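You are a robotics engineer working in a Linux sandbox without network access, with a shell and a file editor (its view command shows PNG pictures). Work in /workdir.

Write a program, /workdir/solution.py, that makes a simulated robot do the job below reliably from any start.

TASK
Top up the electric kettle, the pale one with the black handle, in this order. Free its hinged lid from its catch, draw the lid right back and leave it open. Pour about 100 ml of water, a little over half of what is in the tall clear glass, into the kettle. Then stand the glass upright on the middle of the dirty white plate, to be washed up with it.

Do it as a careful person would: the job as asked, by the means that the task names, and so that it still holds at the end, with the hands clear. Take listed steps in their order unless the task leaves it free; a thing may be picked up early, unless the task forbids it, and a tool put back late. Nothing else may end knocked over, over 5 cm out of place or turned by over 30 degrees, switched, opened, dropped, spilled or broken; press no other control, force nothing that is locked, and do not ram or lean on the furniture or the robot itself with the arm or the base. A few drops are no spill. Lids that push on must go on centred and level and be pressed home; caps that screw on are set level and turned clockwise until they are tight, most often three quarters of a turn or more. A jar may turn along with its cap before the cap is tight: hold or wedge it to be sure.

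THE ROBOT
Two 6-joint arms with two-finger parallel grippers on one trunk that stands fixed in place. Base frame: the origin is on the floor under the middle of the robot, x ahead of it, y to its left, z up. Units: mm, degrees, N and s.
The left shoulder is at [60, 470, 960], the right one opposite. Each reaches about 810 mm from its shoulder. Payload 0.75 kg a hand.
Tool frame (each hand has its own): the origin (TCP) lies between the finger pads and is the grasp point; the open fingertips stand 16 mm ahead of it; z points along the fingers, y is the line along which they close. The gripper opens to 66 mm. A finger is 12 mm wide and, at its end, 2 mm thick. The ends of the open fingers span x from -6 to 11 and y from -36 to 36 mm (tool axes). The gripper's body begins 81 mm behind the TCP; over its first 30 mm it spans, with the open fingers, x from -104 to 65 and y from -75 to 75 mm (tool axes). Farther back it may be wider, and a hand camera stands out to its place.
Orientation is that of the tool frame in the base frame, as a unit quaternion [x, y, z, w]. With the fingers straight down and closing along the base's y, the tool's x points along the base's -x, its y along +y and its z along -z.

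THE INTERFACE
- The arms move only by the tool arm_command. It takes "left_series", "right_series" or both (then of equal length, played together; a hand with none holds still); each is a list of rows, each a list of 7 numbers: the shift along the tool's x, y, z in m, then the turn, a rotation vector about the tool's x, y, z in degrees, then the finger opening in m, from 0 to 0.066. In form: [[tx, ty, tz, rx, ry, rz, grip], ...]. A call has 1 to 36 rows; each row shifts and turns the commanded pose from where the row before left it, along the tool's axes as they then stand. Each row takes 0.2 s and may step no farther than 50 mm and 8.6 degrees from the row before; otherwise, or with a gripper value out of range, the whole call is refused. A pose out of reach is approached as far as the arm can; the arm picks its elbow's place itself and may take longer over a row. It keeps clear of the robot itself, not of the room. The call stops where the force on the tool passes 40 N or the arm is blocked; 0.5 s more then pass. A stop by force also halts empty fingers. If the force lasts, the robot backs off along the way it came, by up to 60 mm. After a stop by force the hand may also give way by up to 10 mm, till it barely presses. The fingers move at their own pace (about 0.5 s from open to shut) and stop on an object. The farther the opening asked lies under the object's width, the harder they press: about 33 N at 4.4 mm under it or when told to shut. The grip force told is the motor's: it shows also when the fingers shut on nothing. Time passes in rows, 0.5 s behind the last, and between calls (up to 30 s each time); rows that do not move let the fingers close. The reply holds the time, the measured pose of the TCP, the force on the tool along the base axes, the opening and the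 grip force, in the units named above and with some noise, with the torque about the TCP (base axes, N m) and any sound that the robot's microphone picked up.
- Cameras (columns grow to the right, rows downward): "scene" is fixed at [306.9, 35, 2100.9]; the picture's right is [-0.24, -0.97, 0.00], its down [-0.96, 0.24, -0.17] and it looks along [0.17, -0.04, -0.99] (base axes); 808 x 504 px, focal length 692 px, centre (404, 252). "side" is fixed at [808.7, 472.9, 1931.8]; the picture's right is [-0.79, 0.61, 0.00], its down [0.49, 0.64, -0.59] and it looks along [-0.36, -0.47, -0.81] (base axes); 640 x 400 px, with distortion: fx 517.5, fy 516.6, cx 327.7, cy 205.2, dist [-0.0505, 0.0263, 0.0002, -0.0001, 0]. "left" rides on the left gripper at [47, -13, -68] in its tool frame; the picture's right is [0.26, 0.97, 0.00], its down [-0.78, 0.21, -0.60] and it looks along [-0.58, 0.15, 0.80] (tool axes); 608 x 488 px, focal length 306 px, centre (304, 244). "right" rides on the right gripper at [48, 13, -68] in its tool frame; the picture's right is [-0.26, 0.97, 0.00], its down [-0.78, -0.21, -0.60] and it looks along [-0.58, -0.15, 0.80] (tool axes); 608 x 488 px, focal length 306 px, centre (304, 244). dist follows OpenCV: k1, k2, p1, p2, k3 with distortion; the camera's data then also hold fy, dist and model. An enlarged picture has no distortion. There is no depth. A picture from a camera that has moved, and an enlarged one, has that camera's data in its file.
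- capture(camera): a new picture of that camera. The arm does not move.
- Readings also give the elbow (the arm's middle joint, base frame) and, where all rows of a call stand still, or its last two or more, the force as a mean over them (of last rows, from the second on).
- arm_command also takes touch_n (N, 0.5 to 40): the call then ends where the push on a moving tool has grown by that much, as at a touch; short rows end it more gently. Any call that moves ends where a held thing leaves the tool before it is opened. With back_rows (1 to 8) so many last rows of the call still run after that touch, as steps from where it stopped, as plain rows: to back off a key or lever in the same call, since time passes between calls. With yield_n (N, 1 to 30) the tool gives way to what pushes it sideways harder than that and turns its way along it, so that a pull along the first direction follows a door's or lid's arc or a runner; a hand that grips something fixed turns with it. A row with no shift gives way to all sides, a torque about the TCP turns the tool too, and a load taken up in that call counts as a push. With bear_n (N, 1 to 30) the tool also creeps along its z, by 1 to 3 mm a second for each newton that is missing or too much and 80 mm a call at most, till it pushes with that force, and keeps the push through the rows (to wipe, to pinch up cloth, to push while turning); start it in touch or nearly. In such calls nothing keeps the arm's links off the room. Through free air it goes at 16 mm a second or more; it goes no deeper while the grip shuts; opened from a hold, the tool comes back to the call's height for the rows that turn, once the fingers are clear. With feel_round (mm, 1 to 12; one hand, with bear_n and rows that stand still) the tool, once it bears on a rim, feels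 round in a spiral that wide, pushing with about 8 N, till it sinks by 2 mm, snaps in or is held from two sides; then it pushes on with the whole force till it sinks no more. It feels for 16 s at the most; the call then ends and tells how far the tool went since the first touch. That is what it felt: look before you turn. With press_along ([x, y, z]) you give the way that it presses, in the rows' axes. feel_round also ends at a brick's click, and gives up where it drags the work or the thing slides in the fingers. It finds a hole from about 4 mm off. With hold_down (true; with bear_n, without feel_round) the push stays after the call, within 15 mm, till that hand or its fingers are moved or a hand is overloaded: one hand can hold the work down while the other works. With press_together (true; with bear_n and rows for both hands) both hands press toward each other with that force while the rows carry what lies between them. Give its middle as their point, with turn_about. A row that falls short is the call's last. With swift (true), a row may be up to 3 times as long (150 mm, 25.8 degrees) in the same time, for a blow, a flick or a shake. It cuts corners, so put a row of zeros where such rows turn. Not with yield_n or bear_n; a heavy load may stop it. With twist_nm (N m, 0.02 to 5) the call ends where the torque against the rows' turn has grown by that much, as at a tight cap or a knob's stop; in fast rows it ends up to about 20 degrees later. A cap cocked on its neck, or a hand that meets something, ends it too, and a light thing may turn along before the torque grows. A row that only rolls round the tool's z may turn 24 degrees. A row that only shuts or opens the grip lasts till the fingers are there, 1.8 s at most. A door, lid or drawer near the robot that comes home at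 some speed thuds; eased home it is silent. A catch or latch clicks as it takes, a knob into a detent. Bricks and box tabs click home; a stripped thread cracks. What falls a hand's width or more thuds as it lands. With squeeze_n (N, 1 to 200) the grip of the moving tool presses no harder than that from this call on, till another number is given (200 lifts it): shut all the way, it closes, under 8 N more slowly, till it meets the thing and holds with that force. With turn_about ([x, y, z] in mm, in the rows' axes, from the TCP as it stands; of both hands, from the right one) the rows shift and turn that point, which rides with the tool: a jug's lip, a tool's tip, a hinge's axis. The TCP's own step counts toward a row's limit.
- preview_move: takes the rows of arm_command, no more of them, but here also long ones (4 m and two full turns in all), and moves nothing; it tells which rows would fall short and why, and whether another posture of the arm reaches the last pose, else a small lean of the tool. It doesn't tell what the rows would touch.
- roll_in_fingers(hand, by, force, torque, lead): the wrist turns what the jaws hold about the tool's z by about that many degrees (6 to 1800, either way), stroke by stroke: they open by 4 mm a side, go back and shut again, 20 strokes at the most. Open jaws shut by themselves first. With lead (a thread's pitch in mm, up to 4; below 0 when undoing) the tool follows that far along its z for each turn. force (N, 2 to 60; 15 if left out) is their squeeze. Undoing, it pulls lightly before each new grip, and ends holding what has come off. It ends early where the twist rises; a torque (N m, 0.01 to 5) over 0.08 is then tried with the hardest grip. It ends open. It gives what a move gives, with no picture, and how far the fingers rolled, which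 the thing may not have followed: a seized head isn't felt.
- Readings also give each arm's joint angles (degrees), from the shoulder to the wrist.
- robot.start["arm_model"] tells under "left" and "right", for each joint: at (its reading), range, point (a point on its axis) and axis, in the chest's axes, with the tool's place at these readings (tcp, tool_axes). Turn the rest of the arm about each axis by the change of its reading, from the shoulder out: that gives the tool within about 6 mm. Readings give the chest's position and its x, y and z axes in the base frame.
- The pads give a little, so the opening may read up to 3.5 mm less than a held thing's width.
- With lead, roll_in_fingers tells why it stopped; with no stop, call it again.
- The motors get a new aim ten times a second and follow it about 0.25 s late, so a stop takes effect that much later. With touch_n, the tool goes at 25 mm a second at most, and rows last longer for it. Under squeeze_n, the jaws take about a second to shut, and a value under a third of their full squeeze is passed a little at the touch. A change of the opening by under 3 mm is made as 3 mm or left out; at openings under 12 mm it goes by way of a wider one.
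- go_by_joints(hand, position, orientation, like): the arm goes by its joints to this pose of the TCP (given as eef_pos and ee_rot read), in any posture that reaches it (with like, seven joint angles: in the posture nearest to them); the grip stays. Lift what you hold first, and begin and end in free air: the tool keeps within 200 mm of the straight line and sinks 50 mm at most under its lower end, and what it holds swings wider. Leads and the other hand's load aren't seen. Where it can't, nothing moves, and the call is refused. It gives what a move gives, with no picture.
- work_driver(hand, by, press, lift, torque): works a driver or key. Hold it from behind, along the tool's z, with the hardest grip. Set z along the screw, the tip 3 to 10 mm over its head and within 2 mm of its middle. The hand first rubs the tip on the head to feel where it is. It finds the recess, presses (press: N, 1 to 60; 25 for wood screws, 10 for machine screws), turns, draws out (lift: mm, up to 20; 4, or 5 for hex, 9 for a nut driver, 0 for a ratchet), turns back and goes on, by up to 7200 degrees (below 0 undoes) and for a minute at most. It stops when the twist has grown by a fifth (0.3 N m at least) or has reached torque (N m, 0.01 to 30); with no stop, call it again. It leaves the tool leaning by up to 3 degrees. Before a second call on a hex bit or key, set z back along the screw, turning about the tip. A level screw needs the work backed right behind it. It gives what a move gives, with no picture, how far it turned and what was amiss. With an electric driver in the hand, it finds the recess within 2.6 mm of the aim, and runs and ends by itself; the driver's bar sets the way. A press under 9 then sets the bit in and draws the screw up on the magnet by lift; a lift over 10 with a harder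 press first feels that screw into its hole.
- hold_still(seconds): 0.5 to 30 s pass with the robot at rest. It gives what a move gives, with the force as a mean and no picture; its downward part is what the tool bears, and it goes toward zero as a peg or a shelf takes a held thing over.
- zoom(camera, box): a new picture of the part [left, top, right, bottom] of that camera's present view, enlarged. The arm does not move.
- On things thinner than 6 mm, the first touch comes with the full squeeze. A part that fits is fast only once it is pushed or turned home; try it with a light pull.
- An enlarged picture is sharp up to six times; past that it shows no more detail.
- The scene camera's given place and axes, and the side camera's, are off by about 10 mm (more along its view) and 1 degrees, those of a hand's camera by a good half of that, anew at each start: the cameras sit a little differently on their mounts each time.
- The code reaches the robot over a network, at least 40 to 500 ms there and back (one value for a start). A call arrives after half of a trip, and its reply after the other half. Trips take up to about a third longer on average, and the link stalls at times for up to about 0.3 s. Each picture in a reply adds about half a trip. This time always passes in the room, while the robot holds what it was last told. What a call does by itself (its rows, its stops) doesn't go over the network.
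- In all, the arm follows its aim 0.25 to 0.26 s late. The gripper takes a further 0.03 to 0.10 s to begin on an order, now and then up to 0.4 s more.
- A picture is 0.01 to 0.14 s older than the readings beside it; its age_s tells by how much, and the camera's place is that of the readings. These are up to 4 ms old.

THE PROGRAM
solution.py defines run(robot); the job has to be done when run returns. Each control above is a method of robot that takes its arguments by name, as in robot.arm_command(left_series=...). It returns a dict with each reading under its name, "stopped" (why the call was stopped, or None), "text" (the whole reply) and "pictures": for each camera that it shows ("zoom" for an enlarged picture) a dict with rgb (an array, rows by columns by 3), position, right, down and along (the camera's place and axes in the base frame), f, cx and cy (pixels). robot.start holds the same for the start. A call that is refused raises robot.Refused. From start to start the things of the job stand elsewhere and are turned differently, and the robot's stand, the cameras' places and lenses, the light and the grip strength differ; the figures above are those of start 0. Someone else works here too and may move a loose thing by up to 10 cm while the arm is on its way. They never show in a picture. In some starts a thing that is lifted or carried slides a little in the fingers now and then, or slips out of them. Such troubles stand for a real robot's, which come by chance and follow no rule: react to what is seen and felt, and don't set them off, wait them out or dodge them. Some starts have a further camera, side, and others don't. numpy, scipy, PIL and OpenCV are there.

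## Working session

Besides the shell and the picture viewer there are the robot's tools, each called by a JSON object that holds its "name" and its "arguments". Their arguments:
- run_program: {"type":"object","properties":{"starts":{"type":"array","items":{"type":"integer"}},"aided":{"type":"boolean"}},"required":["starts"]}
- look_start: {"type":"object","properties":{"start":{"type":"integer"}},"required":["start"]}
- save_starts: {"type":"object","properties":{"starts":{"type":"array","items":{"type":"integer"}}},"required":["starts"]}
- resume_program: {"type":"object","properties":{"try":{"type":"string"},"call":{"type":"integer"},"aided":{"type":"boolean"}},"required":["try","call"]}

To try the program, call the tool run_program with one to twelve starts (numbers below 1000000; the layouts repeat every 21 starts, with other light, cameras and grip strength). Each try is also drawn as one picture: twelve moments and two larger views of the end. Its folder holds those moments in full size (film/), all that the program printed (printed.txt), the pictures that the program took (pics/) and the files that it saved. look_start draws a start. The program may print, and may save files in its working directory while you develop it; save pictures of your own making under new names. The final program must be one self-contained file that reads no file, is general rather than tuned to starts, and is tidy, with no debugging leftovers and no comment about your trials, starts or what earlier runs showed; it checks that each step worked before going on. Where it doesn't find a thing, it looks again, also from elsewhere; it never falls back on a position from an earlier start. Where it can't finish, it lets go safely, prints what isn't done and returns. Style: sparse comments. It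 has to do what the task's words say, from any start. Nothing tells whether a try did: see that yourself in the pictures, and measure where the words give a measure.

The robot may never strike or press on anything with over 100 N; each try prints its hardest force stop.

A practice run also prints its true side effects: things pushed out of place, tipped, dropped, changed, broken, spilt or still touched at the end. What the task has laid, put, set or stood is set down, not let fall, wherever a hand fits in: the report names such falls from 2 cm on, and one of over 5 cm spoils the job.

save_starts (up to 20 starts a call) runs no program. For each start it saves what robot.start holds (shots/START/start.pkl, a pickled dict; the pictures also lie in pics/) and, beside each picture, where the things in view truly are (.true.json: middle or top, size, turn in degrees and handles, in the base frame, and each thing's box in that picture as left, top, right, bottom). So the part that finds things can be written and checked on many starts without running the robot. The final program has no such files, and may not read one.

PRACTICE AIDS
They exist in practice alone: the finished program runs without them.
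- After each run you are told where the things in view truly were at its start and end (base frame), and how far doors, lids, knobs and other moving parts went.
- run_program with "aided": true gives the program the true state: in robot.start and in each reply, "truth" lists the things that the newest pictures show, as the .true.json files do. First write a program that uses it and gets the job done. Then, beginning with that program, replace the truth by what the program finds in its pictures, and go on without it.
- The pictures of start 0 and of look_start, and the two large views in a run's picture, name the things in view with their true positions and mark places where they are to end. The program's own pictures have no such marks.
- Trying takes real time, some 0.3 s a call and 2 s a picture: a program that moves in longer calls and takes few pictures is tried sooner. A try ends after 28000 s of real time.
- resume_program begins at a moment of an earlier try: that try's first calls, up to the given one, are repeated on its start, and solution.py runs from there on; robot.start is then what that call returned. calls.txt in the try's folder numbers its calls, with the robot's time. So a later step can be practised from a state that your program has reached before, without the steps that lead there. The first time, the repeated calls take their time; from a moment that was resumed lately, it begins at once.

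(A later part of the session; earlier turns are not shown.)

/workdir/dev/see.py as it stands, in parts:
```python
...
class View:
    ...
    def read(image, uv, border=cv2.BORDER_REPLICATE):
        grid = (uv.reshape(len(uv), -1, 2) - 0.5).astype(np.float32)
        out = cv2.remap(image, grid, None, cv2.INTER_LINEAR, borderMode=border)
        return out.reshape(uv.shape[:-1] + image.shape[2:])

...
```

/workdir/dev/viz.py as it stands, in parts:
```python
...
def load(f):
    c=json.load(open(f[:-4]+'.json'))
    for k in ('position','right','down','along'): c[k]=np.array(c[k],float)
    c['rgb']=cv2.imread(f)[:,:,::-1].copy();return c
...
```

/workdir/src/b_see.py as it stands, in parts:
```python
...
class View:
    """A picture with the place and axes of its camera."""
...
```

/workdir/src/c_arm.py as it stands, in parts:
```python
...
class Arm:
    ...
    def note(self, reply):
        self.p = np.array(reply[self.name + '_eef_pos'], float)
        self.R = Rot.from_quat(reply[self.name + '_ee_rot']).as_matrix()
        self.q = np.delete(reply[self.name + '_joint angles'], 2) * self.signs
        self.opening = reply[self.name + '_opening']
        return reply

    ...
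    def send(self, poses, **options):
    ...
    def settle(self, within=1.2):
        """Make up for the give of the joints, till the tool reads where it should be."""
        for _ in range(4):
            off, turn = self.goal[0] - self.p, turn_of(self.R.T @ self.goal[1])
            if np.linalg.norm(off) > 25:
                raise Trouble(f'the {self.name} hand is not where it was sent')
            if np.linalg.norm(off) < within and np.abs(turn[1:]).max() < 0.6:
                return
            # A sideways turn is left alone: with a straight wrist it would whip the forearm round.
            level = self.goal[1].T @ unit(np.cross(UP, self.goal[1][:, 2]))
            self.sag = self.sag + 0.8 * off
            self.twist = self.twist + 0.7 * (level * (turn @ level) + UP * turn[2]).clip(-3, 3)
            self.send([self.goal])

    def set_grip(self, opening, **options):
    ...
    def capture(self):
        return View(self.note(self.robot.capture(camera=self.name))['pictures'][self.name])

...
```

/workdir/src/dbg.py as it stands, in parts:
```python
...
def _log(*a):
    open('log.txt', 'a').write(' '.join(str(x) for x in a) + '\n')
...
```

```bash
cd /workdir; cat src/d_job.py src/e_run.py
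```

```text
# ---------------------------------------------------------------- ways to open the lid

def placed(arm, kettle, path):
    """Tool poses for rows (point of the kettle, true tool axes there, point of the tool, lid angle)."""
    F = rz(kettle[5])
    return [(kettle[:3] + F @ (at - R @ point), F @ R @ arm.fix.T) for at, R, point, _ in path]


def knob_path(yaw, pitch, slip):
    """Way in, swing and way out when the knob is pinched; it may pivot between the pads by slip."""
    pad = np.array([3.0, 0, 6])
    arc = [(swing(KNOB[None, None], [a])[0, 0], ry(a) @ aim(yaw, pitch) @ ry(slip * a / LID_OPEN), pad, a)
           for a in np.linspace(0, LID_OPEN, 13)]
    (first, R0, _, _), (last, R1, _, _) = arc[0], arc[-1]
    return ([(first - R0[:, 2] * back + UP * up, R0, pad, 0) for back, up in ((70, 22), (35, 8), (15, 1))], arc,
            [(last - R1[:, 2] * back, R1, pad, LID_OPEN) for back in (15, 35, 60)])


def hook_path(yaw, pitch, roll):
    """Way in, swing and way out when the lower finger lifts the lid's edge from the spout."""
    tip = np.array([3.5, -np.sign(roll) * WIDE / 2, 16])
    R0 = aim(yaw, pitch, roll)
    way_in = [(xyz(-33, 0, 182) - back * aim(yaw, pitch - 11)[:, 2] + UP * up, R0, tip, 0)
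              for back, up in ((70, 32), (38, 6), (19, 0))]
    arc = [(HINGE + ry(a) @ xyz(-r, 0, -under), aim(yaw, np.interp(a, [0, 8, 60], [pitch, pitch, 14]), roll), tip, a)
           for a, r, under in ((0, 91.5, 17), (5, 88, 14), (10, 84, 13), (18, 80, 11), (26, 78, 6), (35, 76, 3),
                               (45, 76, 3), (55, 76, 3), (65, 76, 3), (74, 76, 3), (LID_OPEN, 76, 3))]
    last, R1 = arc[-1][:2]
    return way_in, arc, [(last - R1[:, 2] * back, R1, tip, LID_OPEN) for back in (15, 35, 60)]


def lid_plans(arms, kettle):
    """Ways to open the lid, best first: (cost, arm, whether it pinches, path)."""
    plans = []
    for arm in arms:
        straight = bearing(kettle[:3] - arm.shoulder) - kettle[5]
        ways = [(abs(slip) / 12 + abs(swerve) / 40 + abs(pitch - 35) / 20, True, (straight + swerve, pitch, slip))
                for swerve in range(-72, 73, 8) for pitch in (25, 35, 45, 55) for slip in (0, -20, 20, -40, 40, 60)]
        ways += [(4 + abs(yaw) / 10 + abs(pitch - 50) / 8, False, (yaw, pitch, roll))
                 for yaw in range(-24, 25, 8) for pitch in (44, 50) for roll in (-90, 90)]
        for cost, pinch, numbers in sorted(ways, key=lambda way: way[0]):
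            if len(plans) > 5 and cost > sorted(plan[0] for plan in plans)[5]:
                break
            parts = (knob_path if pinch else hook_path)(*numbers)
            path = sum(parts, [])
            qs = arm.trace(placed(arm, kettle, path))
            if qs is None:
                continue
            lids = np.array([row[3] for row in path])
            gap = arm.room_left(qs, lid=lids, fingers=False).min()
            touch = min(arm.room_left(qs, lid=lids, opening=o).min() for o in (24, 50)) if pinch else 0
            if gap > 6 and touch > -0.5:
                whip = np.abs(np.diff(qs[:, 3])).max()
                cost += arm.stretch(qs) + max(0, 20 - gap) / 5 + max(0, whip - 14) / 4
                plans.append((cost, arm, pinch, parts))
    return sorted(plans, key=lambda plan: plan[0])


# ---------------------------------------------------------------- ways with the glass

GRIP_AXIS = aim(0, GRIP_PITCH).T @ UP
GRIP_LOAD = (np.array([2.0, 0, -3]) - GRIP_HEIGHT * GRIP_AXIS, GRIP_AXIS)


def holding(arm, load, foot, swerve, back=0.0):
    """The tool pose that has the glass upright on a foot, or that far short of it."""
    p = foot
    for _ in range(3):
        R = arm.upright(p, load[1], swerve)[1] @ arm.fix
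        p = foot - R @ load[0] - back * unit(np.cross(R[:, 1], UP)) * np.sign(np.cross(R[:, 1], UP) @ R[:, 2])
    return arm.upright(p, load[1], swerve)


def grasp_swerve(arm, foot, load=GRIP_LOAD):
    """The best swerve to stand the hand round a glass at a foot, with its cost; None where there is none."""
    ways = []
    for swerve in (0, 18, -18, 30, -30):
        poses = [holding(arm, load, foot + UP * up, swerve, back) for back, up in ((115, 20), (85, 8), (60, 0), (30, 0), (0, 0))]
        qs = arm.trace(poses + [holding(arm, load, foot + UP * up, swerve) for up in (30, 60)])
        if qs is not None and np.abs(qs[:, 3]).max() < 140:
            gap = arm.room_left(qs, ('glass', 'load', 'counter', 'plate'), opening=WIDE).min()
            if gap > 12:
                ways.append((abs(swerve) / 10 + arm.stretch(qs) + max(0, 35 - gap) / 6, swerve))
    return min(ways, default=None)


class Pour:
    """A way of tipping the glass over the kettle's mouth, about a level axis."""

    def __init__(self, arm, heading, toward, extra):
        self.arm, self.heading, self.toward, self.extra = arm, heading, toward, extra

    def pose(self, kettle, load, tilt):
        foot, axis = load
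        d = rz(self.toward)[:, 0]
        marks = [0, 15, 30, 50, 62, 75]
        lip = (kettle[:3] - 6 * rz(kettle[5])[:, 0] - d * np.interp(tilt, marks, [112, 96, 74, 40, 22, 14])
               + UP * (RIM + self.extra + np.interp(tilt, marks, [60, 60, 58, 54, 48, 36])))
        tip = spin(np.cross(UP, d) * tilt)
        R = tip @ aim(self.heading, np.degrees(np.arcsin(-axis[2])), bearing([-axis[0], axis[1]]))
        return lip - tip @ (GLASS_TOP * UP + 30 * d) - R @ foot, R @ self.arm.fix.T

    def path(self, kettle, load, start, end):
        return [self.pose(kettle, load, t) for t in np.linspace(start, end, 2 + int(abs(end - start) / 6))]


def pour_plans(arm, kettle, load):
    """Ways for an arm to pour, best first: (cost, pour)."""
    plans, before = [], arm.load
    arm.load = load
    straight = bearing(kettle[:3] - arm.shoulder)
    for swerve, side, skew, extra in itertools.product(range(-60, 61, 12), (90, -90), (0, -15, 15, -30, 30), (0, 14, 28)):
        pour = Pour(arm, straight + swerve, straight + swerve + side + skew, extra)
        qs = arm.trace(pour.path(kettle, load, 0, 84))
        if qs is None or np.abs(qs[:, 4]).min() < 9:
            continue
        gap = arm.room_left(qs, ('glass',), opening=58).min()
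        if gap > 7:
            whip = np.abs(np.diff(qs[:, 3])).max()
            plans.append((extra / 14 + abs(swerve) / 60 + abs(skew) / 60 + arm.stretch(qs) + max(0, 22 - gap) / 3
                          + max(0, whip - 12) / 4, pour))
    arm.load = before
    return sorted(plans, key=lambda plan: plan[0])


def carry_path(arm, goal):
    """Poses that take the held glass, upright, to a tool pose."""
    def state(p, R):
        return np.r_[p, (bearing(R[:, 2]) - bearing(p - arm.shoulder) + 180) % 360 - 180]

    start, end = state(*arm.goal), state(*goal)
    ways = [[]]
    for height, back in itertools.product((0, 1090, 1150, 1230), (0, 60, 120, 180)):
        a, b = (np.r_[s[:3] - back * unit((s[:3] - arm.shoulder) * [1, 1, 0]), s[3]] for s in (start, end))
        a[2], b[2] = max(a[2], height), max(b[2], height)
        ways += [[a], [b], [a, b]]
    best = None
    for way in ways:
        marks = [start] + way + [end]
        states = np.concatenate([np.linspace(a, b, 2 + int(np.abs((b - a) * [1, 1, 1, 8]).max() / 14))
                                 for a, b in zip(marks, marks[1:])])
        poses = [arm.upright(s[:3], arm.load[1], s[3]) for s in states]
        qs = arm.trace(poses, arm.q)
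        if qs is None or abs(qs[-1, 3]) > 125:
            continue
        gaps = arm.room_left(qs)
        need = np.min([gaps[i] - 2 + 0.15 * np.linalg.norm(states[:, :3] - states[i, :3], axis=1) for i in (0, -1)], 0)
        cost = len(states) + np.abs(np.diff(qs[:, 3])).sum() / 10
        if (gaps > np.minimum(need, 30)).all() and (best is None or cost < best[0]):
            best = cost, poses
    if best is None:
        raise Trouble(f'the {arm.name} arm has no free way with the glass')
    return best[1]


# ---------------------------------------------------------------- the job

class Job:
    def __init__(self, robot):
        self.robot, self.room = robot, Room()
        self.left, self.right = self.arms = [Arm(robot, name, self.room) for name in ('left', 'right')]
        self.shifts = {}        # by thing: where a hand sees it, less where the scene camera does
        self.full_ml = None     # in the glass before any was poured

    # ---- looking

    def overhead(self, point=None, half=None):
        """The scene camera's picture, or an enlarged part of it round a point."""
        whole = View(self.robot.capture(camera='scene')['pictures']['scene'])
        if point is None:
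            return whole
        size = np.array(whole.rgb.shape[1::-1])
        span = np.minimum(size / size[1] * half * whole.f / np.linalg.norm(point - whole.eye), size / 2)
        middle = whole.project(point).clip(span, size - span)
        return View(self.robot.zoom(camera='scene', box=[int(v) for v in (*(middle - span), *(middle + span))])['pictures']['zoom'])

    def shift(self, name, size):
        return np.pad(self.shifts.get(name, next(iter(self.shifts.values()), np.zeros(3))), (0, size - 3))

    def kettle_from_above(self, lids):
        """The kettle's pose as the scene camera has it, or None."""
        near, value = find_body(self.overhead(), np.array([500, 0, COUNTER, 0, 0, 0, 0]), 520)
        if value < 0.72:
            return None
        view = self.overhead(near[:3] + 130 * UP, 170)
        pose = fit_kettle(view, near, 6, range(0, 360, 5), lids)
        pose[:3] += (pose[:3] + 170 * UP - view.eye) * (COUNTER - pose[2]) / (pose[2] + 170 - view.eye[2])
        return pose

    def plate_from_above(self):
        pose, value = find_plate(self.overhead(), np.array([500, 0, COUNTER, 0, 0, 0]), 560, 0)
        return pose if value > 0.8 else None

    def views_of(self, arm, target, distance, dip, count=3):
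        """Pictures of a place from a few viewpoints in turn."""
        for q in itertools.islice(arm.viewpoints(target, distance, dip), 0, 4 * count, 4):
            try:
                arm.travel(q)
            except Trouble:
                continue
            yield arm.look()

    def see_kettle(self, arm, lids):
        """Find the kettle from above, then more exactly from a hand."""
        room = self.room
        above = self.kettle_from_above(lids)
        if above is not None:
            room.kettle = above + self.shift('kettle', 7)
        near = room.kettle
        for view in self.views_of(arm, near[:3] + 150 * UP, 270, 32):
            body, _ = find_body(view, near, 130)
            pose = fit_kettle(view, body, 4, (-12, -6, 0, 6, 12), lids)
            if sharpness(view, kettle_outline, pose) > 0.13:
                room.kettle = pose
                if above is not None and apart(near, pose) < (25 if self.shifts else 70):
                    self.shifts['kettle'] = pose[:3] - above[:3]
                return
        raise Trouble('the kettle is not found')

    def see_plate(self):
        room = self.room
        above = self.plate_from_above()
        if above is not None:
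            room.plate = above + self.shift('plate', 6)
        near = room.plate
        for view in self.views_of(self.right, near[:3], 380, 50):
            pose, _ = find_plate(view, near, 130, 4)
            if sharpness(view, plate_outline, pose) > 0.2:
                room.plate = pose
                if above is not None and apart(near, pose) < (30 if self.shifts else 70):
                    self.shifts['plate'] = pose[:3] - above[:3]
                return
        raise Trouble('the plate is not found')

    def could_stand(self, feet):
        return self.room.kettle_gap((feet + 20 * UP)[None])[0] > 12

    def see_glass(self, arm, on_plate=False):
        room = self.room
        last, room.glass = room.glass, None
        between = room.plate + np.pad(unit(room.kettle[:3] - room.plate[:3]) * (apart(room.kettle, room.plate) / 2 + 28), (0, 3))
        first = between if last is None else last
        for dx, dy in ((0, 0), (110, 0), (-110, 0), (0, -150), (0, 150)):
            near = first + [dx, dy, 0, 0, 0, 0]
            for view in self.views_of(arm, near[:3] + 70 * UP, 300 if last is None else 250, 33, 2):
                pose = find_glass(view, near, 150, self.could_stand)
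                if sharpness(view, glass_outline, pose) > 0.17:
                    room.glass = pose
                    return
        raise Trouble('the glass is not found')

    def park(self, arm):
        arm.travel(PARKED)

    def survey(self):
        for arm in self.arms:
            arm.calibrate()
        self.room.kettle, self.room.plate = self.kettle_from_above([0, LID_OPEN]), self.plate_from_above()
        self.see_plate()
        self.see_glass(self.right)
        self.park(self.right)

    # ---- the lid

    def open_lid(self):
        room, arm = self.room, self.left
        for attempt in range(5):
            self.see_kettle(arm, [0, 20, 40, 60, LID_OPEN])
            if room.kettle[6] > LID_OPEN - 8:
                return
            plans = lid_plans(self.arms, room.kettle)
            _, mover, pinch, parts = plans[0]
            if mover is not arm:
                self.park(arm)
                arm = mover
            self.swing_lid(arm, pinch, *parts)
        raise Trouble('the lid does not stay open')

    def swing_lid(self, arm, pinch, way_in, arc, way_out):
        room = self.room
        arm.travel(arm.trace(placed(arm, room.kettle, way_in + arc))[0])
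        for station in way_in[:2]:
            arm.follow(placed(arm, room.kettle, [station]))
            arm.settle(2)
            view = arm.look()
            pose = fit_kettle(view, room.kettle, 3)
            if sharpness(view, kettle_outline, pose) < 0.08 or apart(pose, room.kettle) > 20:
                return
            room.kettle = pose
        arm.follow(placed(arm, room.kettle, way_in[1:2]))
        arm.settle()
        arm.follow(placed(arm, room.kettle, way_in[2:] + arc[:1]), 8)
        arm.settle()
        if pinch:
            arm.set_grip(0, squeeze_n=18)
            arm.send([arm.goal] * 4)
            if not 17 < arm.opening < 30:
                arm.set_grip(WIDE, squeeze_n=200)
                return arm.follow(placed(arm, room.kettle, way_in[::-1]))
        arm.follow(placed(arm, room.kettle, arc[1:]), 5, 3.5)
        arm.settle(2)
        room.kettle[6] = LID_OPEN
        if pinch:
            arm.set_grip(50, squeeze_n=200)
        arm.follow(placed(arm, room.kettle, way_out), 12)
        arm.set_grip(WIDE)

    # ---- the glass

    def see_load(self, arm):
        """Look how the glass sits in the fingers; gives the picture and the glass's pose."""
        if arm.opening < 48:
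            arm.load, self.room.held = None, False
            raise Trouble('the glass has left the fingers')
        view = arm.look()
        R = arm.R @ arm.fix
        axis = R @ arm.load[1]
        lean = unit(np.cross(UP, axis)) * np.degrees(np.arccos(axis[2].clip(-1, 1)))
        pose = fit_held_glass(view, np.r_[arm.p + R @ arm.load[0], lean])
        if sharpness(view, glass_outline, pose) > 0.05:
            arm.load = R.T @ (pose[:3] - arm.p), R.T @ spin(pose[3:]) @ UP
        return view, pose

    def pick_up(self, arm):
        room = self.room
        for attempt in range(4):
            self.see_glass(arm)
            way = grasp_swerve(arm, room.glass[:3])
            if way is None:
                raise Trouble(f'the {arm.name} hand cannot get at the glass')
            if self.grasp(arm, way[1]):
                return
        raise Trouble('the glass could not be taken')

    def grasp(self, arm, swerve):
        room = self.room

        def station(back, up=0):
            return holding(arm, GRIP_LOAD, room.glass[:3] + UP * up, swerve, back)

        arm.travel(arm.trace([station(115, 20)])[0])
        for back, up, reach in ((115, 20, 21), (66, 4, 6), (40, 0, 3)):
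            arm.follow([station(back, up)])
            arm.settle(2)
            view = arm.look()
            pose = find_glass(view, room.glass, reach, self.could_stand)
            if sharpness(view, glass_outline, pose) < 0.09:
                arm.follow([station(115, 20)])
                return False
            room.glass = pose
        arm.follow([station(40)])
        arm.settle(1)
        arm.follow([station(0)], 8)
        arm.settle()
        arm.set_grip(0)
        if arm.opening < 50:
            arm.set_grip(WIDE)
            arm.follow([station(115, 20)], 12)
            return False
        arm.load, room.held = GRIP_LOAD, True
        self.see_load(arm)
        arm.follow([station(0, 50)], 10)
        self.see_load(arm)
        return True

    def carry(self, arm, goal):
        arm.follow(carry_path(arm, goal), 22, 4)
        arm.settle(2)

    def set_down(self, arm, foot):
        room = self.room
        way = grasp_swerve(arm, foot, arm.load)
        if way is None:
            raise Trouble(f'the {arm.name} hand cannot stand the glass there')

        def station(up, back=0):
            return holding(arm, load, foot + UP * up, way[1], back)

        load = arm.load
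        self.carry(arm, station(50))
        self.see_load(arm)
        load = arm.load
        arm.follow([station(14)], 10)
        arm.settle()
        for up in np.arange(10, -14, -2.0):
            arm.send([station(up)] * 2)
            print('down', up, (arm.p - arm.goal[0]).round(1))
            if arm.p[2] - arm.goal[0][2] > 3.5:
                break
        foot = foot + UP * (up + arm.p[2] - arm.goal[0][2])
        arm.follow([station(-1.5)])
        arm.set_grip(WIDE)
        arm.load, room.held, room.glass = None, False, np.r_[foot, 0, 0, 0]
        arm.follow([station(0, 45)], 8)
        arm.follow([station(20, 115)])

    def water_in_glass(self, arm):
        view, pose = self.see_load(arm)
        return water_ml(water_level(view, pose))

    def pour(self, arm):
        room = self.room
        plans = pour_plans(arm, room.kettle, arm.load)
        if not plans:
            raise Trouble(f'the {arm.name} hand cannot pour')
        pour = plans[0][1]
        self.carry(arm, pour.pose(room.kettle, arm.load, 0))
        left = self.full_ml = self.water_in_glass(arm)
        for tilt in (tilt_keeping(left - 50), tilt_keeping(left - 100)):
            brim = tilt_keeping(left) - 6
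            arm.follow(pour.path(room.kettle, arm.load, 0, brim), 15, 4)
            arm.settle(2)
            arm.look()
            arm.follow(pour.path(room.kettle, arm.load, brim, tilt), 5, 0.7)
            arm.look()
            arm.send([arm.goal] * 10)
            arm.look()
            true = np.degrees(np.arccos((arm.R @ arm.fix @ arm.load[1])[2]))
            arm.follow(pour.path(room.kettle, arm.load, tilt, 0), 15, 4)
            arm.settle(2)
            left = self.water_in_glass(arm)
            print('tilt', tilt, true, 'model', water_ml(tilt=true), 'left', left, 'of', self.full_ml)

    def pourer(self):
        """The arm that is to pour."""
        costs = [(plans[0][0] + penalty, arm.name, arm) for arm, penalty in ((self.right, 0), (self.left, 3))
                 for plans in [pour_plans(arm, self.room.kettle, GRIP_LOAD)] if plans]
        if not costs:
            raise Trouble('no hand can pour into the kettle')
        return min(costs)[2]

    def handover_spot(self):
        """A free place on the counter where both hands can get at the glass."""
        room = self.room
        front = min(room.glass[0], room.kettle[0] - 30)
        feet = [np.array([x, y, room.glass[2]]) for x in front + np.arange(0, 100, 25) for y in np.arange(-200, 200, 20)]
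        ways = []
        for foot in [room.glass[:3]] + feet:
            gap = room.gap((foot + 20 * UP)[None, None], ('glass', 'counter'))[0, 0] - 32
            both = [grasp_swerve(arm, foot) for arm in self.arms] if gap > 20 else [None]
            if None not in both:
                ways.append((both[0][0] + both[1][0] + max(0, 70 - gap) / 15 + apart(foot, room.glass) / 150, foot))
        if not ways:
            raise Trouble('there is no place to hand the glass over')
        return min(ways, key=lambda way: way[0])[1]

    def work(self):
        room = self.room
        self.survey()
        self.open_lid()
        arm = self.pourer()
        print('pourer', arm.name)
        if arm is self.left:
            spot = self.handover_spot()
            print('spot', spot, room.glass)
            if grasp_swerve(arm, room.glass[:3]) is None:
                self.park(self.left)
                self.pick_up(self.right)
                self.set_down(self.right, spot)
        self.park(self.right if arm is self.left else self.left)
        self.pick_up(arm)
        self.pour(arm)
        if arm is self.left:
            self.set_down(arm, spot)
            self.park(arm)
            self.pick_up(self.right)
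        self.set_down(self.right, room.plate[:3] + PLATE_FLOOR * UP)
        self.park(self.right)


def run(robot):
    job = Job(robot)
    try:
        job.work()
    except Trouble as trouble:
        print('Not done:', trouble)
```

```bash
cd /workdir; cat src/dbg.py dev/build.sh dev/show.py; ls runs; ls runs/009_start7; cat runs/009_start7/log.txt; cat runs/009_start7/printed.txt
```

```text
# ======== development only
import pickle as _pk, traceback as _tb, time as _tm
np.set_printoptions(suppress=True, linewidth=170, precision=1)
_N = [0]; _LOG = []; _T = {}
def _keep(view, name, pose):
    _N[0] += 1
    _LOG.append(dict(n=_N[0], name=name, pose=np.array(pose), png=cv2.imencode('.png', view.rgb)[1], f=view.f, centre=view.centre, eye=view.eye, axes=view.axes, clear=np.packbits(view.clear > 0)))
    return _N[0]
def _log(*a):
    open('log.txt', 'a').write(' '.join(str(x) for x in a) + '\n')
_sharp = sharpness
def sharpness(view, outline, pose):
    v = _sharp(view, outline, pose); name = outline.__name__
    t = _T.get({'kettle_outline': 'kettle lid', 'glass_outline': 'tall glass', 'plate_outline': 'dinner plate'}.get(name))
    extra = ''
    if t:
        c = pose[:3] + (spin(pose[3:6]) @ UP * 75 if name == 'glass_outline' else 0)
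        ref = np.array(t['centre'], float)
        if name == 'kettle_outline':
            k = _T.get('electric kettle')
            if k:
                ref = np.r_[np.array(k['centre'][:2]) - 28.5 * rz(k['yaw'])[:2, 0], COUNTER]
                extra = f" dyaw {(pose[5] - k['yaw'] + 180) % 360 - 180:.1f} lid {t['now']}"
        if name == 'plate_outline': ref[2] = COUNTER
        extra = f'err {c - ref}' + extra + (f" tilt {t.get('tilt')}" if name == 'glass_outline' else '')
    _log(f'  #{_keep(view, name, pose)} {name} {pose} sharp {v:.2f} true={getattr(view, "true", None)} {extra}')
    return v
_level = water_level
def water_level(view, glass, *a):
    v = _level(view, glass, *a); _log(f'  #{_keep(view, "level_outline", np.r_[glass, v])} level {v:.1f} ml {water_ml(v):.1f}'); return v
def _wrap(cls, name, show=None):
    f = getattr(cls, name)
    def g(self, *a, **k):
        _log(name, *[x.name if isinstance(x, Arm) else x for x in a if not isinstance(x, (list, tuple))])
        try: r = f(self, *a, **k)
        except Trouble as e: _log('  TROUBLE in', name, e); raise
        if show: _log('  ->', name, show(self, r))
        return r
    setattr(cls, name, g)
for _n in ('see_kettle', 'see_plate', 'see_glass', 'swing_lid', 'pick_up', 'grasp', 'set_down', 'pour', 'park'): _wrap(Job, _n)
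for _n in ('kettle_from_above', 'plate_from_above'): _wrap(Job, _n, lambda s, r: r)
_wrap(Job, 'see_load', lambda s, r: [(a.load[0] + GRIP_HEIGHT * a.load[1], (a.load[1] * 57.3), a.opening) for a in s.arms if a.load])
_wrap(Arm, 'calibrate', lambda s, r: (s.name, s.mount[0], turn_of(s.fix)))
_wrap(Arm, 'go_by_joints', lambda s, r: (s.name, s.q, s.p - s.goal[0]))
_wrap(Arm, 'settle', lambda s, r: (s.name, s.q, s.p - s.goal[0], turn_of(s.R.T @ s.goal[1]), 'sag', s.sag))
_wrap(Arm, 'set_grip', lambda s, r: s.opening)
_note = Arm.note
def _n2(self, reply):
    for t in reply.get('truth') or []: _T[t['name']] = t
    if 'sound' in reply['text'] or 'heard' in reply['text']: _log('  SOUND', [l for l in reply['text'].split('\n') if 'sound' in l or 'heard' in l])
    return _note(self, reply)
Arm.note = _n2
_look = Arm.look
def _l2(self):
    v = _look(self); _log(f'  #{_keep(v, "look", np.zeros(6))} look {self.name} fix {turn_of(self.fix)} {v.true}'); return v
Arm.look = _l2
_run = run
def run(robot):
    try: _run(robot)
    except Exception: print(_tb.format_exc()); _log(_tb.format_exc())
    finally: _pk.dump(_LOG, open('views.pkl', 'wb'))
cd /workdir/src; cat a_base.py b_see.py c_arm.py d_job.py e_run.py > /workdir/dev/sol.py
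if [ "$1" = final ]; then cp /workdir/dev/sol.py /workdir/solution.py; else cat /workdir/dev/sol.py dbg.py $1 > /workdir/solution.py; fi
python3 -m py_compile /workdir/solution.py
import sys,pickle,numpy as np,cv2
sys.path.insert(0,'/workdir/dev')
import sol
from viz import grid,gam
def views(run): return {d['n']:d for d in pickle.load(open(f'/workdir/runs/{run}/views.pkl','rb'))}
def view(d):
    rgb=cv2.imdecode(d['png'],1);A=d['axes']
    v=sol.View(dict(rgb=rgb,f=d['f'],cx=d['centre'][0],cy=d['centre'][1],position=d['eye'],right=A[:,0],down=A[:,1],along=A[:,2]))
    v.clear=np.unpackbits(d['clear'])[:v.clear.size].reshape(v.clear.shape).astype(np.float32);return v
def overlay(v,name,pose,s=1,label=''):
    im=cv2.resize(gam(v.rgb,.75),None,fx=s,fy=s,interpolation=cv2.INTER_CUBIC)
    if name!='look':
        uv,w=sol.drawn(v,getattr(sol,name),np.array(pose)[None])
        for st,ww in zip(uv[0],w[0]):
            if ww>0:
                for u in st[::3]:
                    if np.abs(u).max()<1e4: cv2.circle(im,(int(u[0]*s),int(u[1]*s)),1,(0,255,0),-1)
    if v.axes[2,1]>0: im=im[::-1,::-1].copy()
    cv2.putText(im,label,(4,16),0,.55,(255,255,0),2);return im
if __name__=='__main__':
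    ims=[];s=1;cols=3
    for a in sys.argv[1:]:
        if a.startswith('s='): s=float(a[2:])
        elif a.startswith('c='): cols=int(a[2:])
        elif 'start' in a: V=views(a);run=a
        else: d=V[int(a)];ims.append(overlay(view(d),d['name'],d['pose'],s,f"{run[4:]} #{a}"))
    grid(ims,cols)
002_start1
004_start0
005_start0
006_start0
007_start12
008_start1
008_start10
008_start11
008_start13
008_start2
008_start3
008_start4
008_start5
008_start6
008_start7
008_start8
008_start9
009_start3
009_start7
calls.txt
film
film.png
log.txt
pics
printed.txt
solution.py
views.pkl
calibrate
go_by_joints [  0. -56. 116.   0.  52.   0.]
go_by_joints [  0.1 -37.6 103.4   0.   80.5   0.1]
  -> go_by_joints ('left', array([ -0.2, -36.4, 103.1,   0.3,  81.1,  -0.1]), array([ 3. , -0.1, -4.6]))
go_by_joints [  0. -56. 116.   0.  52.   0.]
  -> go_by_joints ('left', array([ -1.5, -55.3, 115.9,   2.2,  52.6,  -1.9]), array([ 2.2, -0.1, -3.5]))
  -> go_by_joints ('left', array([ -1.5, -55.3, 115.9,   2.2,  52.6,  -1.9]), array([ 2.2, -0.1, -3.5]))
set_grip 30
  -> set_grip 30.0
Traceback (most recent call last):
  File "solution.py", line 1316, in run
    try: _run(robot)
         ~~~~^^^^^^^
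  File "solution.py", line 1253, in run
    job.work()
    ~~~~~~~~^^
  File "solution.py", line 1228, in work
    self.survey()
    ~~~~~~~~~~~^^
  File "solution.py", line 1036, in survey
    arm.calibrate()
    ~~~~~~~~~~~~~^^
  File "solution.py", line 1292, in g
    try: r = f(self, *a, **k)
             ~^^^^^^^^^^^^^^^
  File "solution.py", line 757, in calibrate
    views.append((self.capture(), self.opening))
                  ~~~~~~~~~~~~^^
  File "solution.py", line 728, in capture
    return View(self.note(self.robot.capture(camera=self.name))['pictures'][self.name])
                ~~~~~~~~~^^^^^^^^^^^^^^^^^^^^^^^^^^^^^^^^^^^^^^
  File "solution.py", line 1308, in _n2
    return _note(self, reply)
  File "solution.py", line 564, in note
    self.p = np.array(reply[self.name + '_eef_pos'], float)
                      ~~~~~^^^^^^^^^^^^^^^^^^^^^^^^
KeyError: 'left_eef_pos'

Traceback (most recent call last):
  File "solution.py", line 1316, in run
    try: _run(robot)
         ~~~~^^^^^^^
  File "solution.py", line 1253, in run
    job.work()
    ~~~~~~~~^^
  File "solution.py", line 1228, in work
    self.survey()
    ~~~~~~~~~~~^^
  File "solution.py", line 1036, in survey
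    arm.calibrate()
    ~~~~~~~~~~~~~^^
  File "solution.py", line 1292, in g
    try: r = f(self, *a, **k)
             ~^^^^^^^^^^^^^^^
  File "solution.py", line 757, in calibrate
    views.append((self.capture(), self.opening))
                  ~~~~~~~~~~~~^^
  File "solution.py", line 728, in capture
    return View(self.note(self.robot.capture(camera=self.name))['pictures'][self.name])
                ~~~~~~~~~^^^^^^^^^^^^^^^^^^^^^^^^^^^^^^^^^^^^^^
  File "solution.py", line 1308, in _n2
    return _note(self, reply)
  File "solution.py", line 564, in note
    self.p = np.array(reply[self.name + '_eef_pos'], float)
                      ~~~~~^^^^^^^^^^^^^^^^^^^^^^^^
KeyError: 'left_eef_pos'
```

```bash
cd /workdir; python3 -c "
import pickle,numpy as np
s=pickle.load(open('shots/0/start.pkl','rb'))
print(s.keys())
print(s['left_eef_pos'],s['left_ee_rot'],s['left_joint angles'])
p=s['pictures']['left'];print({k:v for k,v in p.items() if k!='rgb'})
"; cat runs/009_start7/calls.txt; cat runs/008_start7/solution.py | sed -n 1,140p
```

```text
dict_keys(['stopped', 'text', 'time', 'left_eef_pos', 'left_ee_rot', 'left_force', 'left_wrist_torque', 'left_opening', 'left_grip_force', 'left_joint angles', 'left_elbow', 'right_eef_pos', 'right_ee_rot', 'right_force', 'right_wrist_torque', 'right_opening', 'right_grip_force', 'right_joint angles', 'right_elbow', 'chest position', 'chest axes', 'pictures', 'arm_model'])
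[300.1, 469.9, 1158.5] [-0.001, 1.0, 0.001, -0.003] [0.1, -19.3, 0.0, 90.8, -0.1, 108.9, 0.1]
{'position': array([ 252.6,  457.1, 1226.9]), 'right': array([-0.258 ,  0.9661,  0.0032]), 'down': array([0.7787, 0.2061, 0.5925]), 'along': array([ 0.5718,  0.1554, -0.8056]), 'f': 306.5, 'cx': 304.0, 'cy': 244.0, 'age_s': 0.036}
1 1.4 s go_by_joints
2 2.8 s go_by_joints
3 4.2 s arm_command
4 4.3 s capture
import numpy as np
from scipy.spatial.transform import Rotation as Rot
SHOULDER={'left':np.array([60.,470.,960.]),'right':np.array([60.,-470.,960.])}
MIRROR={'left':np.array([-1,1,1,-1,1,-1.]),'right':np.ones(6)}
UPPER,FORE,HAND,KINK=305.9,300.0,200.0,np.radians(11.3)
LO=np.array([-175,-104,2,-175,-105,-175.]);HI=np.array([175,70,178,175,126,175.])
def rot(axis,deg):
    axis=np.asarray(axis,float)
    return Rot.from_rotvec(axis/np.linalg.norm(axis)*np.radians(deg)).as_matrix()
def rz(a):
    c,s=np.cos(a),np.sin(a);return np.array([[c,-s,0],[s,c,0],[0,0,1.]])
def ry(a):
    c,s=np.cos(a),np.sin(a);return np.array([[c,0,s],[0,1.,0],[-s,0,c]])
def fk(hand,q):
    a=np.radians(q);R1=rz(a[0])
    e=SHOULDER[hand]+R1@ry(a[1]+KINK)[:,2]*UPPER
    R3=R1@ry(a[1]+a[2]);w=e+R3[:,2]*FORE
    R=R3@rz(a[3])@ry(a[4])@rz(a[5])
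    return w+R[:,2]*HAND,R,e,w
def ik(hand,p,R):
    w=p-R[:,2]*HAND-SHOULDER[hand];d=np.linalg.norm(w)
    if d>UPPER+FORE-1: return []
    q1=np.arctan2(w[1],w[0])
    bend=np.arccos((d*d-UPPER**2-FORE**2)/(2*UPPER*FORE))
    up=np.arctan2(np.hypot(w[0],w[1]),w[2])-np.arctan2(FORE*np.sin(bend),UPPER+FORE*np.cos(bend))
    M=(rz(q1)@ry(up+bend)).T@R
    out=[]
    for s in (1,-1):
        q5=s*np.arccos(np.clip(M[2,2],-1,1))
        q4=np.arctan2(s*M[1,2],s*M[0,2]);q6=np.arctan2(s*M[2,1],-s*M[2,0])
        q=np.degrees([q1,up-KINK,bend+KINK,q4,q5,q6])
        if (q>=LO).all() and (q<=HI).all(): out.append(q)
    return out
def aim(yaw,pitch,roll=0):
    return rz(np.radians(yaw))@ry(np.radians(90+pitch))@rz(np.radians(roll))
class Arm:
    def __init__(s,robot,hand):
        s.robot,s.hand=robot,hand;s.read(robot.start);s.cp,s.cR=s.p.copy(),s.R.copy();s.grip=66.
    def read(s,r):
        h=s.hand;s.last=r
        s.p=np.array(r[h+'_eef_pos'],float);s.R=Rot.from_quat(r[h+'_ee_rot']).as_matrix()
        s.q=np.delete(np.array(r[h+'_joint angles']),2)*MIRROR[h]
        s.force=np.array(r[h+'_force']);s.opening=r[h+'_opening']
    def play(s,poses,**kw):
        for i in range(0,len(poses),36):
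            rows=[]
            for p,R in poses[i:i+36]:
                rows.append([*(s.cR.T@(p-s.cp)/1000),*Rot.from_matrix(s.cR.T@R).as_rotvec(degrees=True),s.grip/1000])
                s.cp,s.cR=p,R
            r=s.robot.arm_command(**{s.hand+'_series':[[float(v) for v in x] for x in rows]},**kw)
            s.read(r)
            if r['stopped']:
                print('STOP',r['stopped']);s.cp,s.cR=s.p.copy(),s.R.copy();break
        return r
    def line(s,p,R=None,mm=30,deg=7,**kw):
        R=s.cR if R is None else R;p=np.asarray(p,float)
        rv=Rot.from_matrix(s.cR.T@R).as_rotvec()
        n=int(max(1,np.ceil(np.linalg.norm(p-s.cp)/mm),np.ceil(np.degrees(np.linalg.norm(rv))/deg)))
        return s.play([(s.cp+(p-s.cp)*k/n,s.cR@Rot.from_rotvec(rv*k/n).as_matrix()) for k in range(1,n+1)],**kw)
    def rep(s,t=''):
        print(t,s.hand,'cmd',s.cp.round(1),'err',(s.p-s.cp).round(1),Rot.from_matrix(s.R@s.cR.T).as_rotvec(degrees=True).round(1),'q',s.q.round(1),'F',s.force,'open',s.opening,'t',s.last['time'],list(s.last.get('pictures',{})))
def truth(r): return {t['name']:t for t in r['truth']}
def zoom_at(robot,cam,P,half):
    p=robot.start['pictures'][cam];c=np.array(P)-p['position']
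    u=p['cx']+p['f']*c@p['right']/(c@p['along']);v=p['cy']+p['f']*c@p['down']/(c@p['along'])
    H,W=p['rgb'].shape[:2];h=half*p['f']/(c@p['along']);w=h*W/H
    u=np.clip(u,w,W-w);v=np.clip(v,h,H-h)
    return robot.zoom(camera=cam,box=[int(u-w),int(v-h),int(u+w),int(v+h)])
def hzoom(robot,hand,P,half):
    p=robot.capture(camera=hand)['pictures'][hand];c=np.array(P)-p['position']
    u=p['cx']+p['f']*c@p['right']/(c@p['along']);v=p['cy']+p['f']*c@p['down']/(c@p['along'])
    H,W=p['rgb'].shape[:2];h=min(half*p['f']/(c@p['along']),H/2);w=h*W/H
    u=np.clip(u,w,W-w);v=np.clip(v,h,H-h)
    return robot.zoom(camera=hand,box=[int(u-w),int(v-h),int(u+w),int(v+h)])
import pickle
def run(robot):
    L=Arm(robot,'left');Rr=Arm(robot,'right');T=truth(robot.start);lid=T['kettle lid']
    k=np.array(lid['centre']);g=np.array(T['tall glass']['centre']);pl=np.array(T['dinner plate']['centre'])
    D={'truth':T,'start':robot.start['pictures']['scene']}
    def shot(n,A):
        A.line(A.cp);r=robot.capture(camera=A.hand);D[n]=dict(r['pictures'][A.hand],p=A.p,R=A.R,q=A.q,opening=A.opening,hand=A.hand)
    D['zk']=zoom_at(robot,'scene',k-[0,0,30],150)['pictures']['zoom'];D['zg']=zoom_at(robot,'scene',g+[20,20,50],170)['pictures']['zoom']
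    def a(y): return np.array([np.cos(np.radians(y)),np.sin(np.radians(y)),0])
    def az(h,p): d=p-SHOULDER[h];return np.degrees(np.arctan2(d[1],d[0]))
    L.line([330,400,1270],aim(-14,25),mm=45);shot('cl',L)
    if int(k[0])%3==0: L.grip=40;L.line(L.cp);shot('cl2',L);L.grip=66
    y=az('left',k)
    L.line(k-a(y)*130+[0,0,70],aim(y,50));shot('k1',L)
    L.line(k-a(y)*60+[0,0,60],aim(y,38));shot('k2',L)
    L.line([330,400,1270],aim(-14,25),mm=45)
    Rr.line([330,-400,1270],aim(14,25),mm=45);shot('cr',Rr)
    if int(k[0])%3==0: Rr.grip=40;Rr.line(Rr.cp);shot('cr2',Rr);Rr.grip=66
    y=az('right',g)
    Rr.line(g-a(y)*150+[0,0,80],aim(y,40));shot('g0',Rr)
    Rr.line(g-a(y)*110+[0,0,25],aim(y,30));shot('g1',Rr)
    Rr.line(g-a(y)*62+[0,0,12],aim(y,30));shot('g2',Rr)
    pickle.dump(D,open('data.pkl','wb'))
```

```bash
cd /workdir; python3 - <<'E'
import re
s=open('src/c_arm.py').read()
s=s.replace("""        return View(self.note(self.robot.capture(camera=self.name))['pictures'][self.name])""","""        self.send([self.goal])
        return View(self.robot.capture(camera=self.name)['pictures'][self.name])""")
open('src/c_arm.py','w').write(s)
s=open('src/dbg.py').read()
s=s.replace("""_run = run
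def run(robot):
    try: _run(robot)""","""class _Spy:
    def __init__(s, r): s._r = r; s.start = r.start; s.Refused = r.Refused; s._see(r.start)
    def _see(s, reply):
        for t in reply.get('truth') or []: _T[t['name']] = t
    def __getattr__(s, n):
        f = getattr(s._r, n)
        def g(**k):
            try: r = f(**k)
            except s.Refused as e: _log('  REFUSED', n, e); raise
            s._see(r)
            if r.get('stopped'): _log('  STOPPED', r['stopped'])
            return r
        return g
_run = run
def run(robot):
    try: _run(_Spy(robot))""")
s=s.replace("""    for t in reply.get('truth') or []: _T[t['name']] = t
    if 'sound'""","""    if 'sound'""")
open('src/dbg.py','w').write(s)
E
sh dev/build.sh
```

```text
(no output)
```

{"name": "run_program", "arguments": {"starts": [7,3], "aided": true}}

```text
start 7: the program ran to its end; ended at 161 s after 136 calls; force stops 0; side effects: glass tipped; kettle was pushed out of place; glass is still touched; picture: runs/010_start7/film.png
truly, at the start (base frame, mm): kettle lid middle [367.0, 38.0, 1109.0], turned to -0.0 degrees (shut 0.0, open 82.0); tall glass middle [519.0, -167.0, 985.0], turned 144.0 degrees; electric kettle middle [390.0, 54.0, 1008.0], turned 37.0 degrees; plate top [430.0, -370.0, 916.0], turned -90.0 degrees; dinner plate middle [430.0, -370.0, 922.0], turned -90.0 degrees; dial middle [570.0, 570.0, 958.0], turned to 0.0 degrees (shut 0.0, open 355.0); dish brush middle [560.0, -555.0, 930.0], turned -82.0 degrees; kitchen timer middle [570.0, 570.0, 927.0], turned -65.0 degrees; fork middle [625.0, -555.0, 921.0], turned -87.0 degrees; cutlery drawer middle [489.0, -468.0, 774.0], slid to 0.0 (shut 0.0, open 420.0)
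truly, at the end (base frame, mm): kettle lid middle [399.0, 155.0, 1166.0], turned to 81.9 degrees (shut 0.0, open 82.0); tall glass middle [443.0, 24.0, 1195.0], turned -156.0 degrees; electric kettle middle [391.0, 135.0, 1008.0], turned 69.0 degrees; plate top [430.0, -370.0, 916.0], turned -90.0 degrees; kettle switch middle [490.0, 122.0, 932.0], turned to 0.0 degrees (shut 0.0, open 14.0); teaspoon middle [680.0, 30.0, 917.0], turned 5.0 degrees; dial middle [570.0, 570.0, 958.0], turned to 0.0 degrees (shut 0.0, open 355.0); mug middle [770.0, -60.0, 957.0], turned -115.0 degrees; kitchen timer middle [570.0, 570.0, 927.0], turned -65.0 degrees
truly, parts that move: kettle lid turns from 0 (shut) to 82 (open) degrees: -0 at the start, -0 to 82 on the way, 81.9 at the end; dial turns from 0 (shut) to 355 (open) degrees: 0 at the start, 0 to 0 on the way, 0 at the end; cutlery drawer slides from 0 (shut) to 420 (open) mm: 0 at the start, 0 to 0 on the way, 0 at the end; kettle switch turns from 0 (shut) to 14 (open) degrees: -0 at the start, -0 to -0 on the way, 0 at the end
pourer right
tilt 72.85092498563645 71.32130058390948 model 131.9791270385196 left 127.07582913774867 of 167.6378048387324
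Not done: the right hand is not where it was sent

start 3: the program ran to its end; ended at 201 s after 178 calls; force stops 0; side effects: kettle was pushed out of place; picture: runs/010_start3/film.png
truly, at the start (base frame, mm): kettle lid middle [585.0, 238.0, 1109.0], turned to -0.0 degrees (shut 0.0, open 82.0); tall glass middle [559.0, 33.0, 985.0], turned 123.0 degrees; electric kettle middle [609.0, 223.0, 1008.0], turned -30.0 degrees; plate top [580.0, -220.0, 916.0], turned -90.0 degrees; dinner plate middle [580.0, -220.0, 922.0], turned -90.0 degrees
truly, at the end (base frame, mm): kettle lid middle [663.0, 193.0, 1109.0], turned to -0.0 degrees (shut 0.0, open 82.0); tall glass middle [559.0, 33.0, 985.0], turned 123.0 degrees; electric kettle middle [688.0, 181.0, 1008.0], turned -25.0 degrees; plate top [580.0, -220.0, 916.0], turned -90.0 degrees; kettle switch middle [668.0, 83.0, 932.0], turned to 0.0 degrees (shut 0.0, open 14.0); teaspoon middle [830.0, 180.0, 917.0], turned 5.0 degrees; milk jug middle [895.0, 440.0, 960.0], turned 10.0 degrees
truly, parts that move: kettle lid turns from 0 (shut) to 82 (open) degrees: -0 at the start, -0 to 71.1 on the way, -0 at the end; kettle switch turns from 0 (shut) to 14 (open) degrees: -0 at the start, -0 to -0 on the way, 0 at the end
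Traceback (most recent call last):
  File "solution.py", line 1329, in run
    try: _run(_Spy(robot))
         ~~~~^^^^^^^^^^^^^
  File "solution.py", line 1254, in run
    job.work()
    ~~~~~~~~^^
  File "solution.py", line 1230, in work
    self.open_lid()
    ~~~~~~~~~~~~~^^
  File "solution.py", line 1052, in open_lid
    _, mover, pinch, parts = plans[0]
                             ~~~~~^^^
IndexError: list index out of range
```

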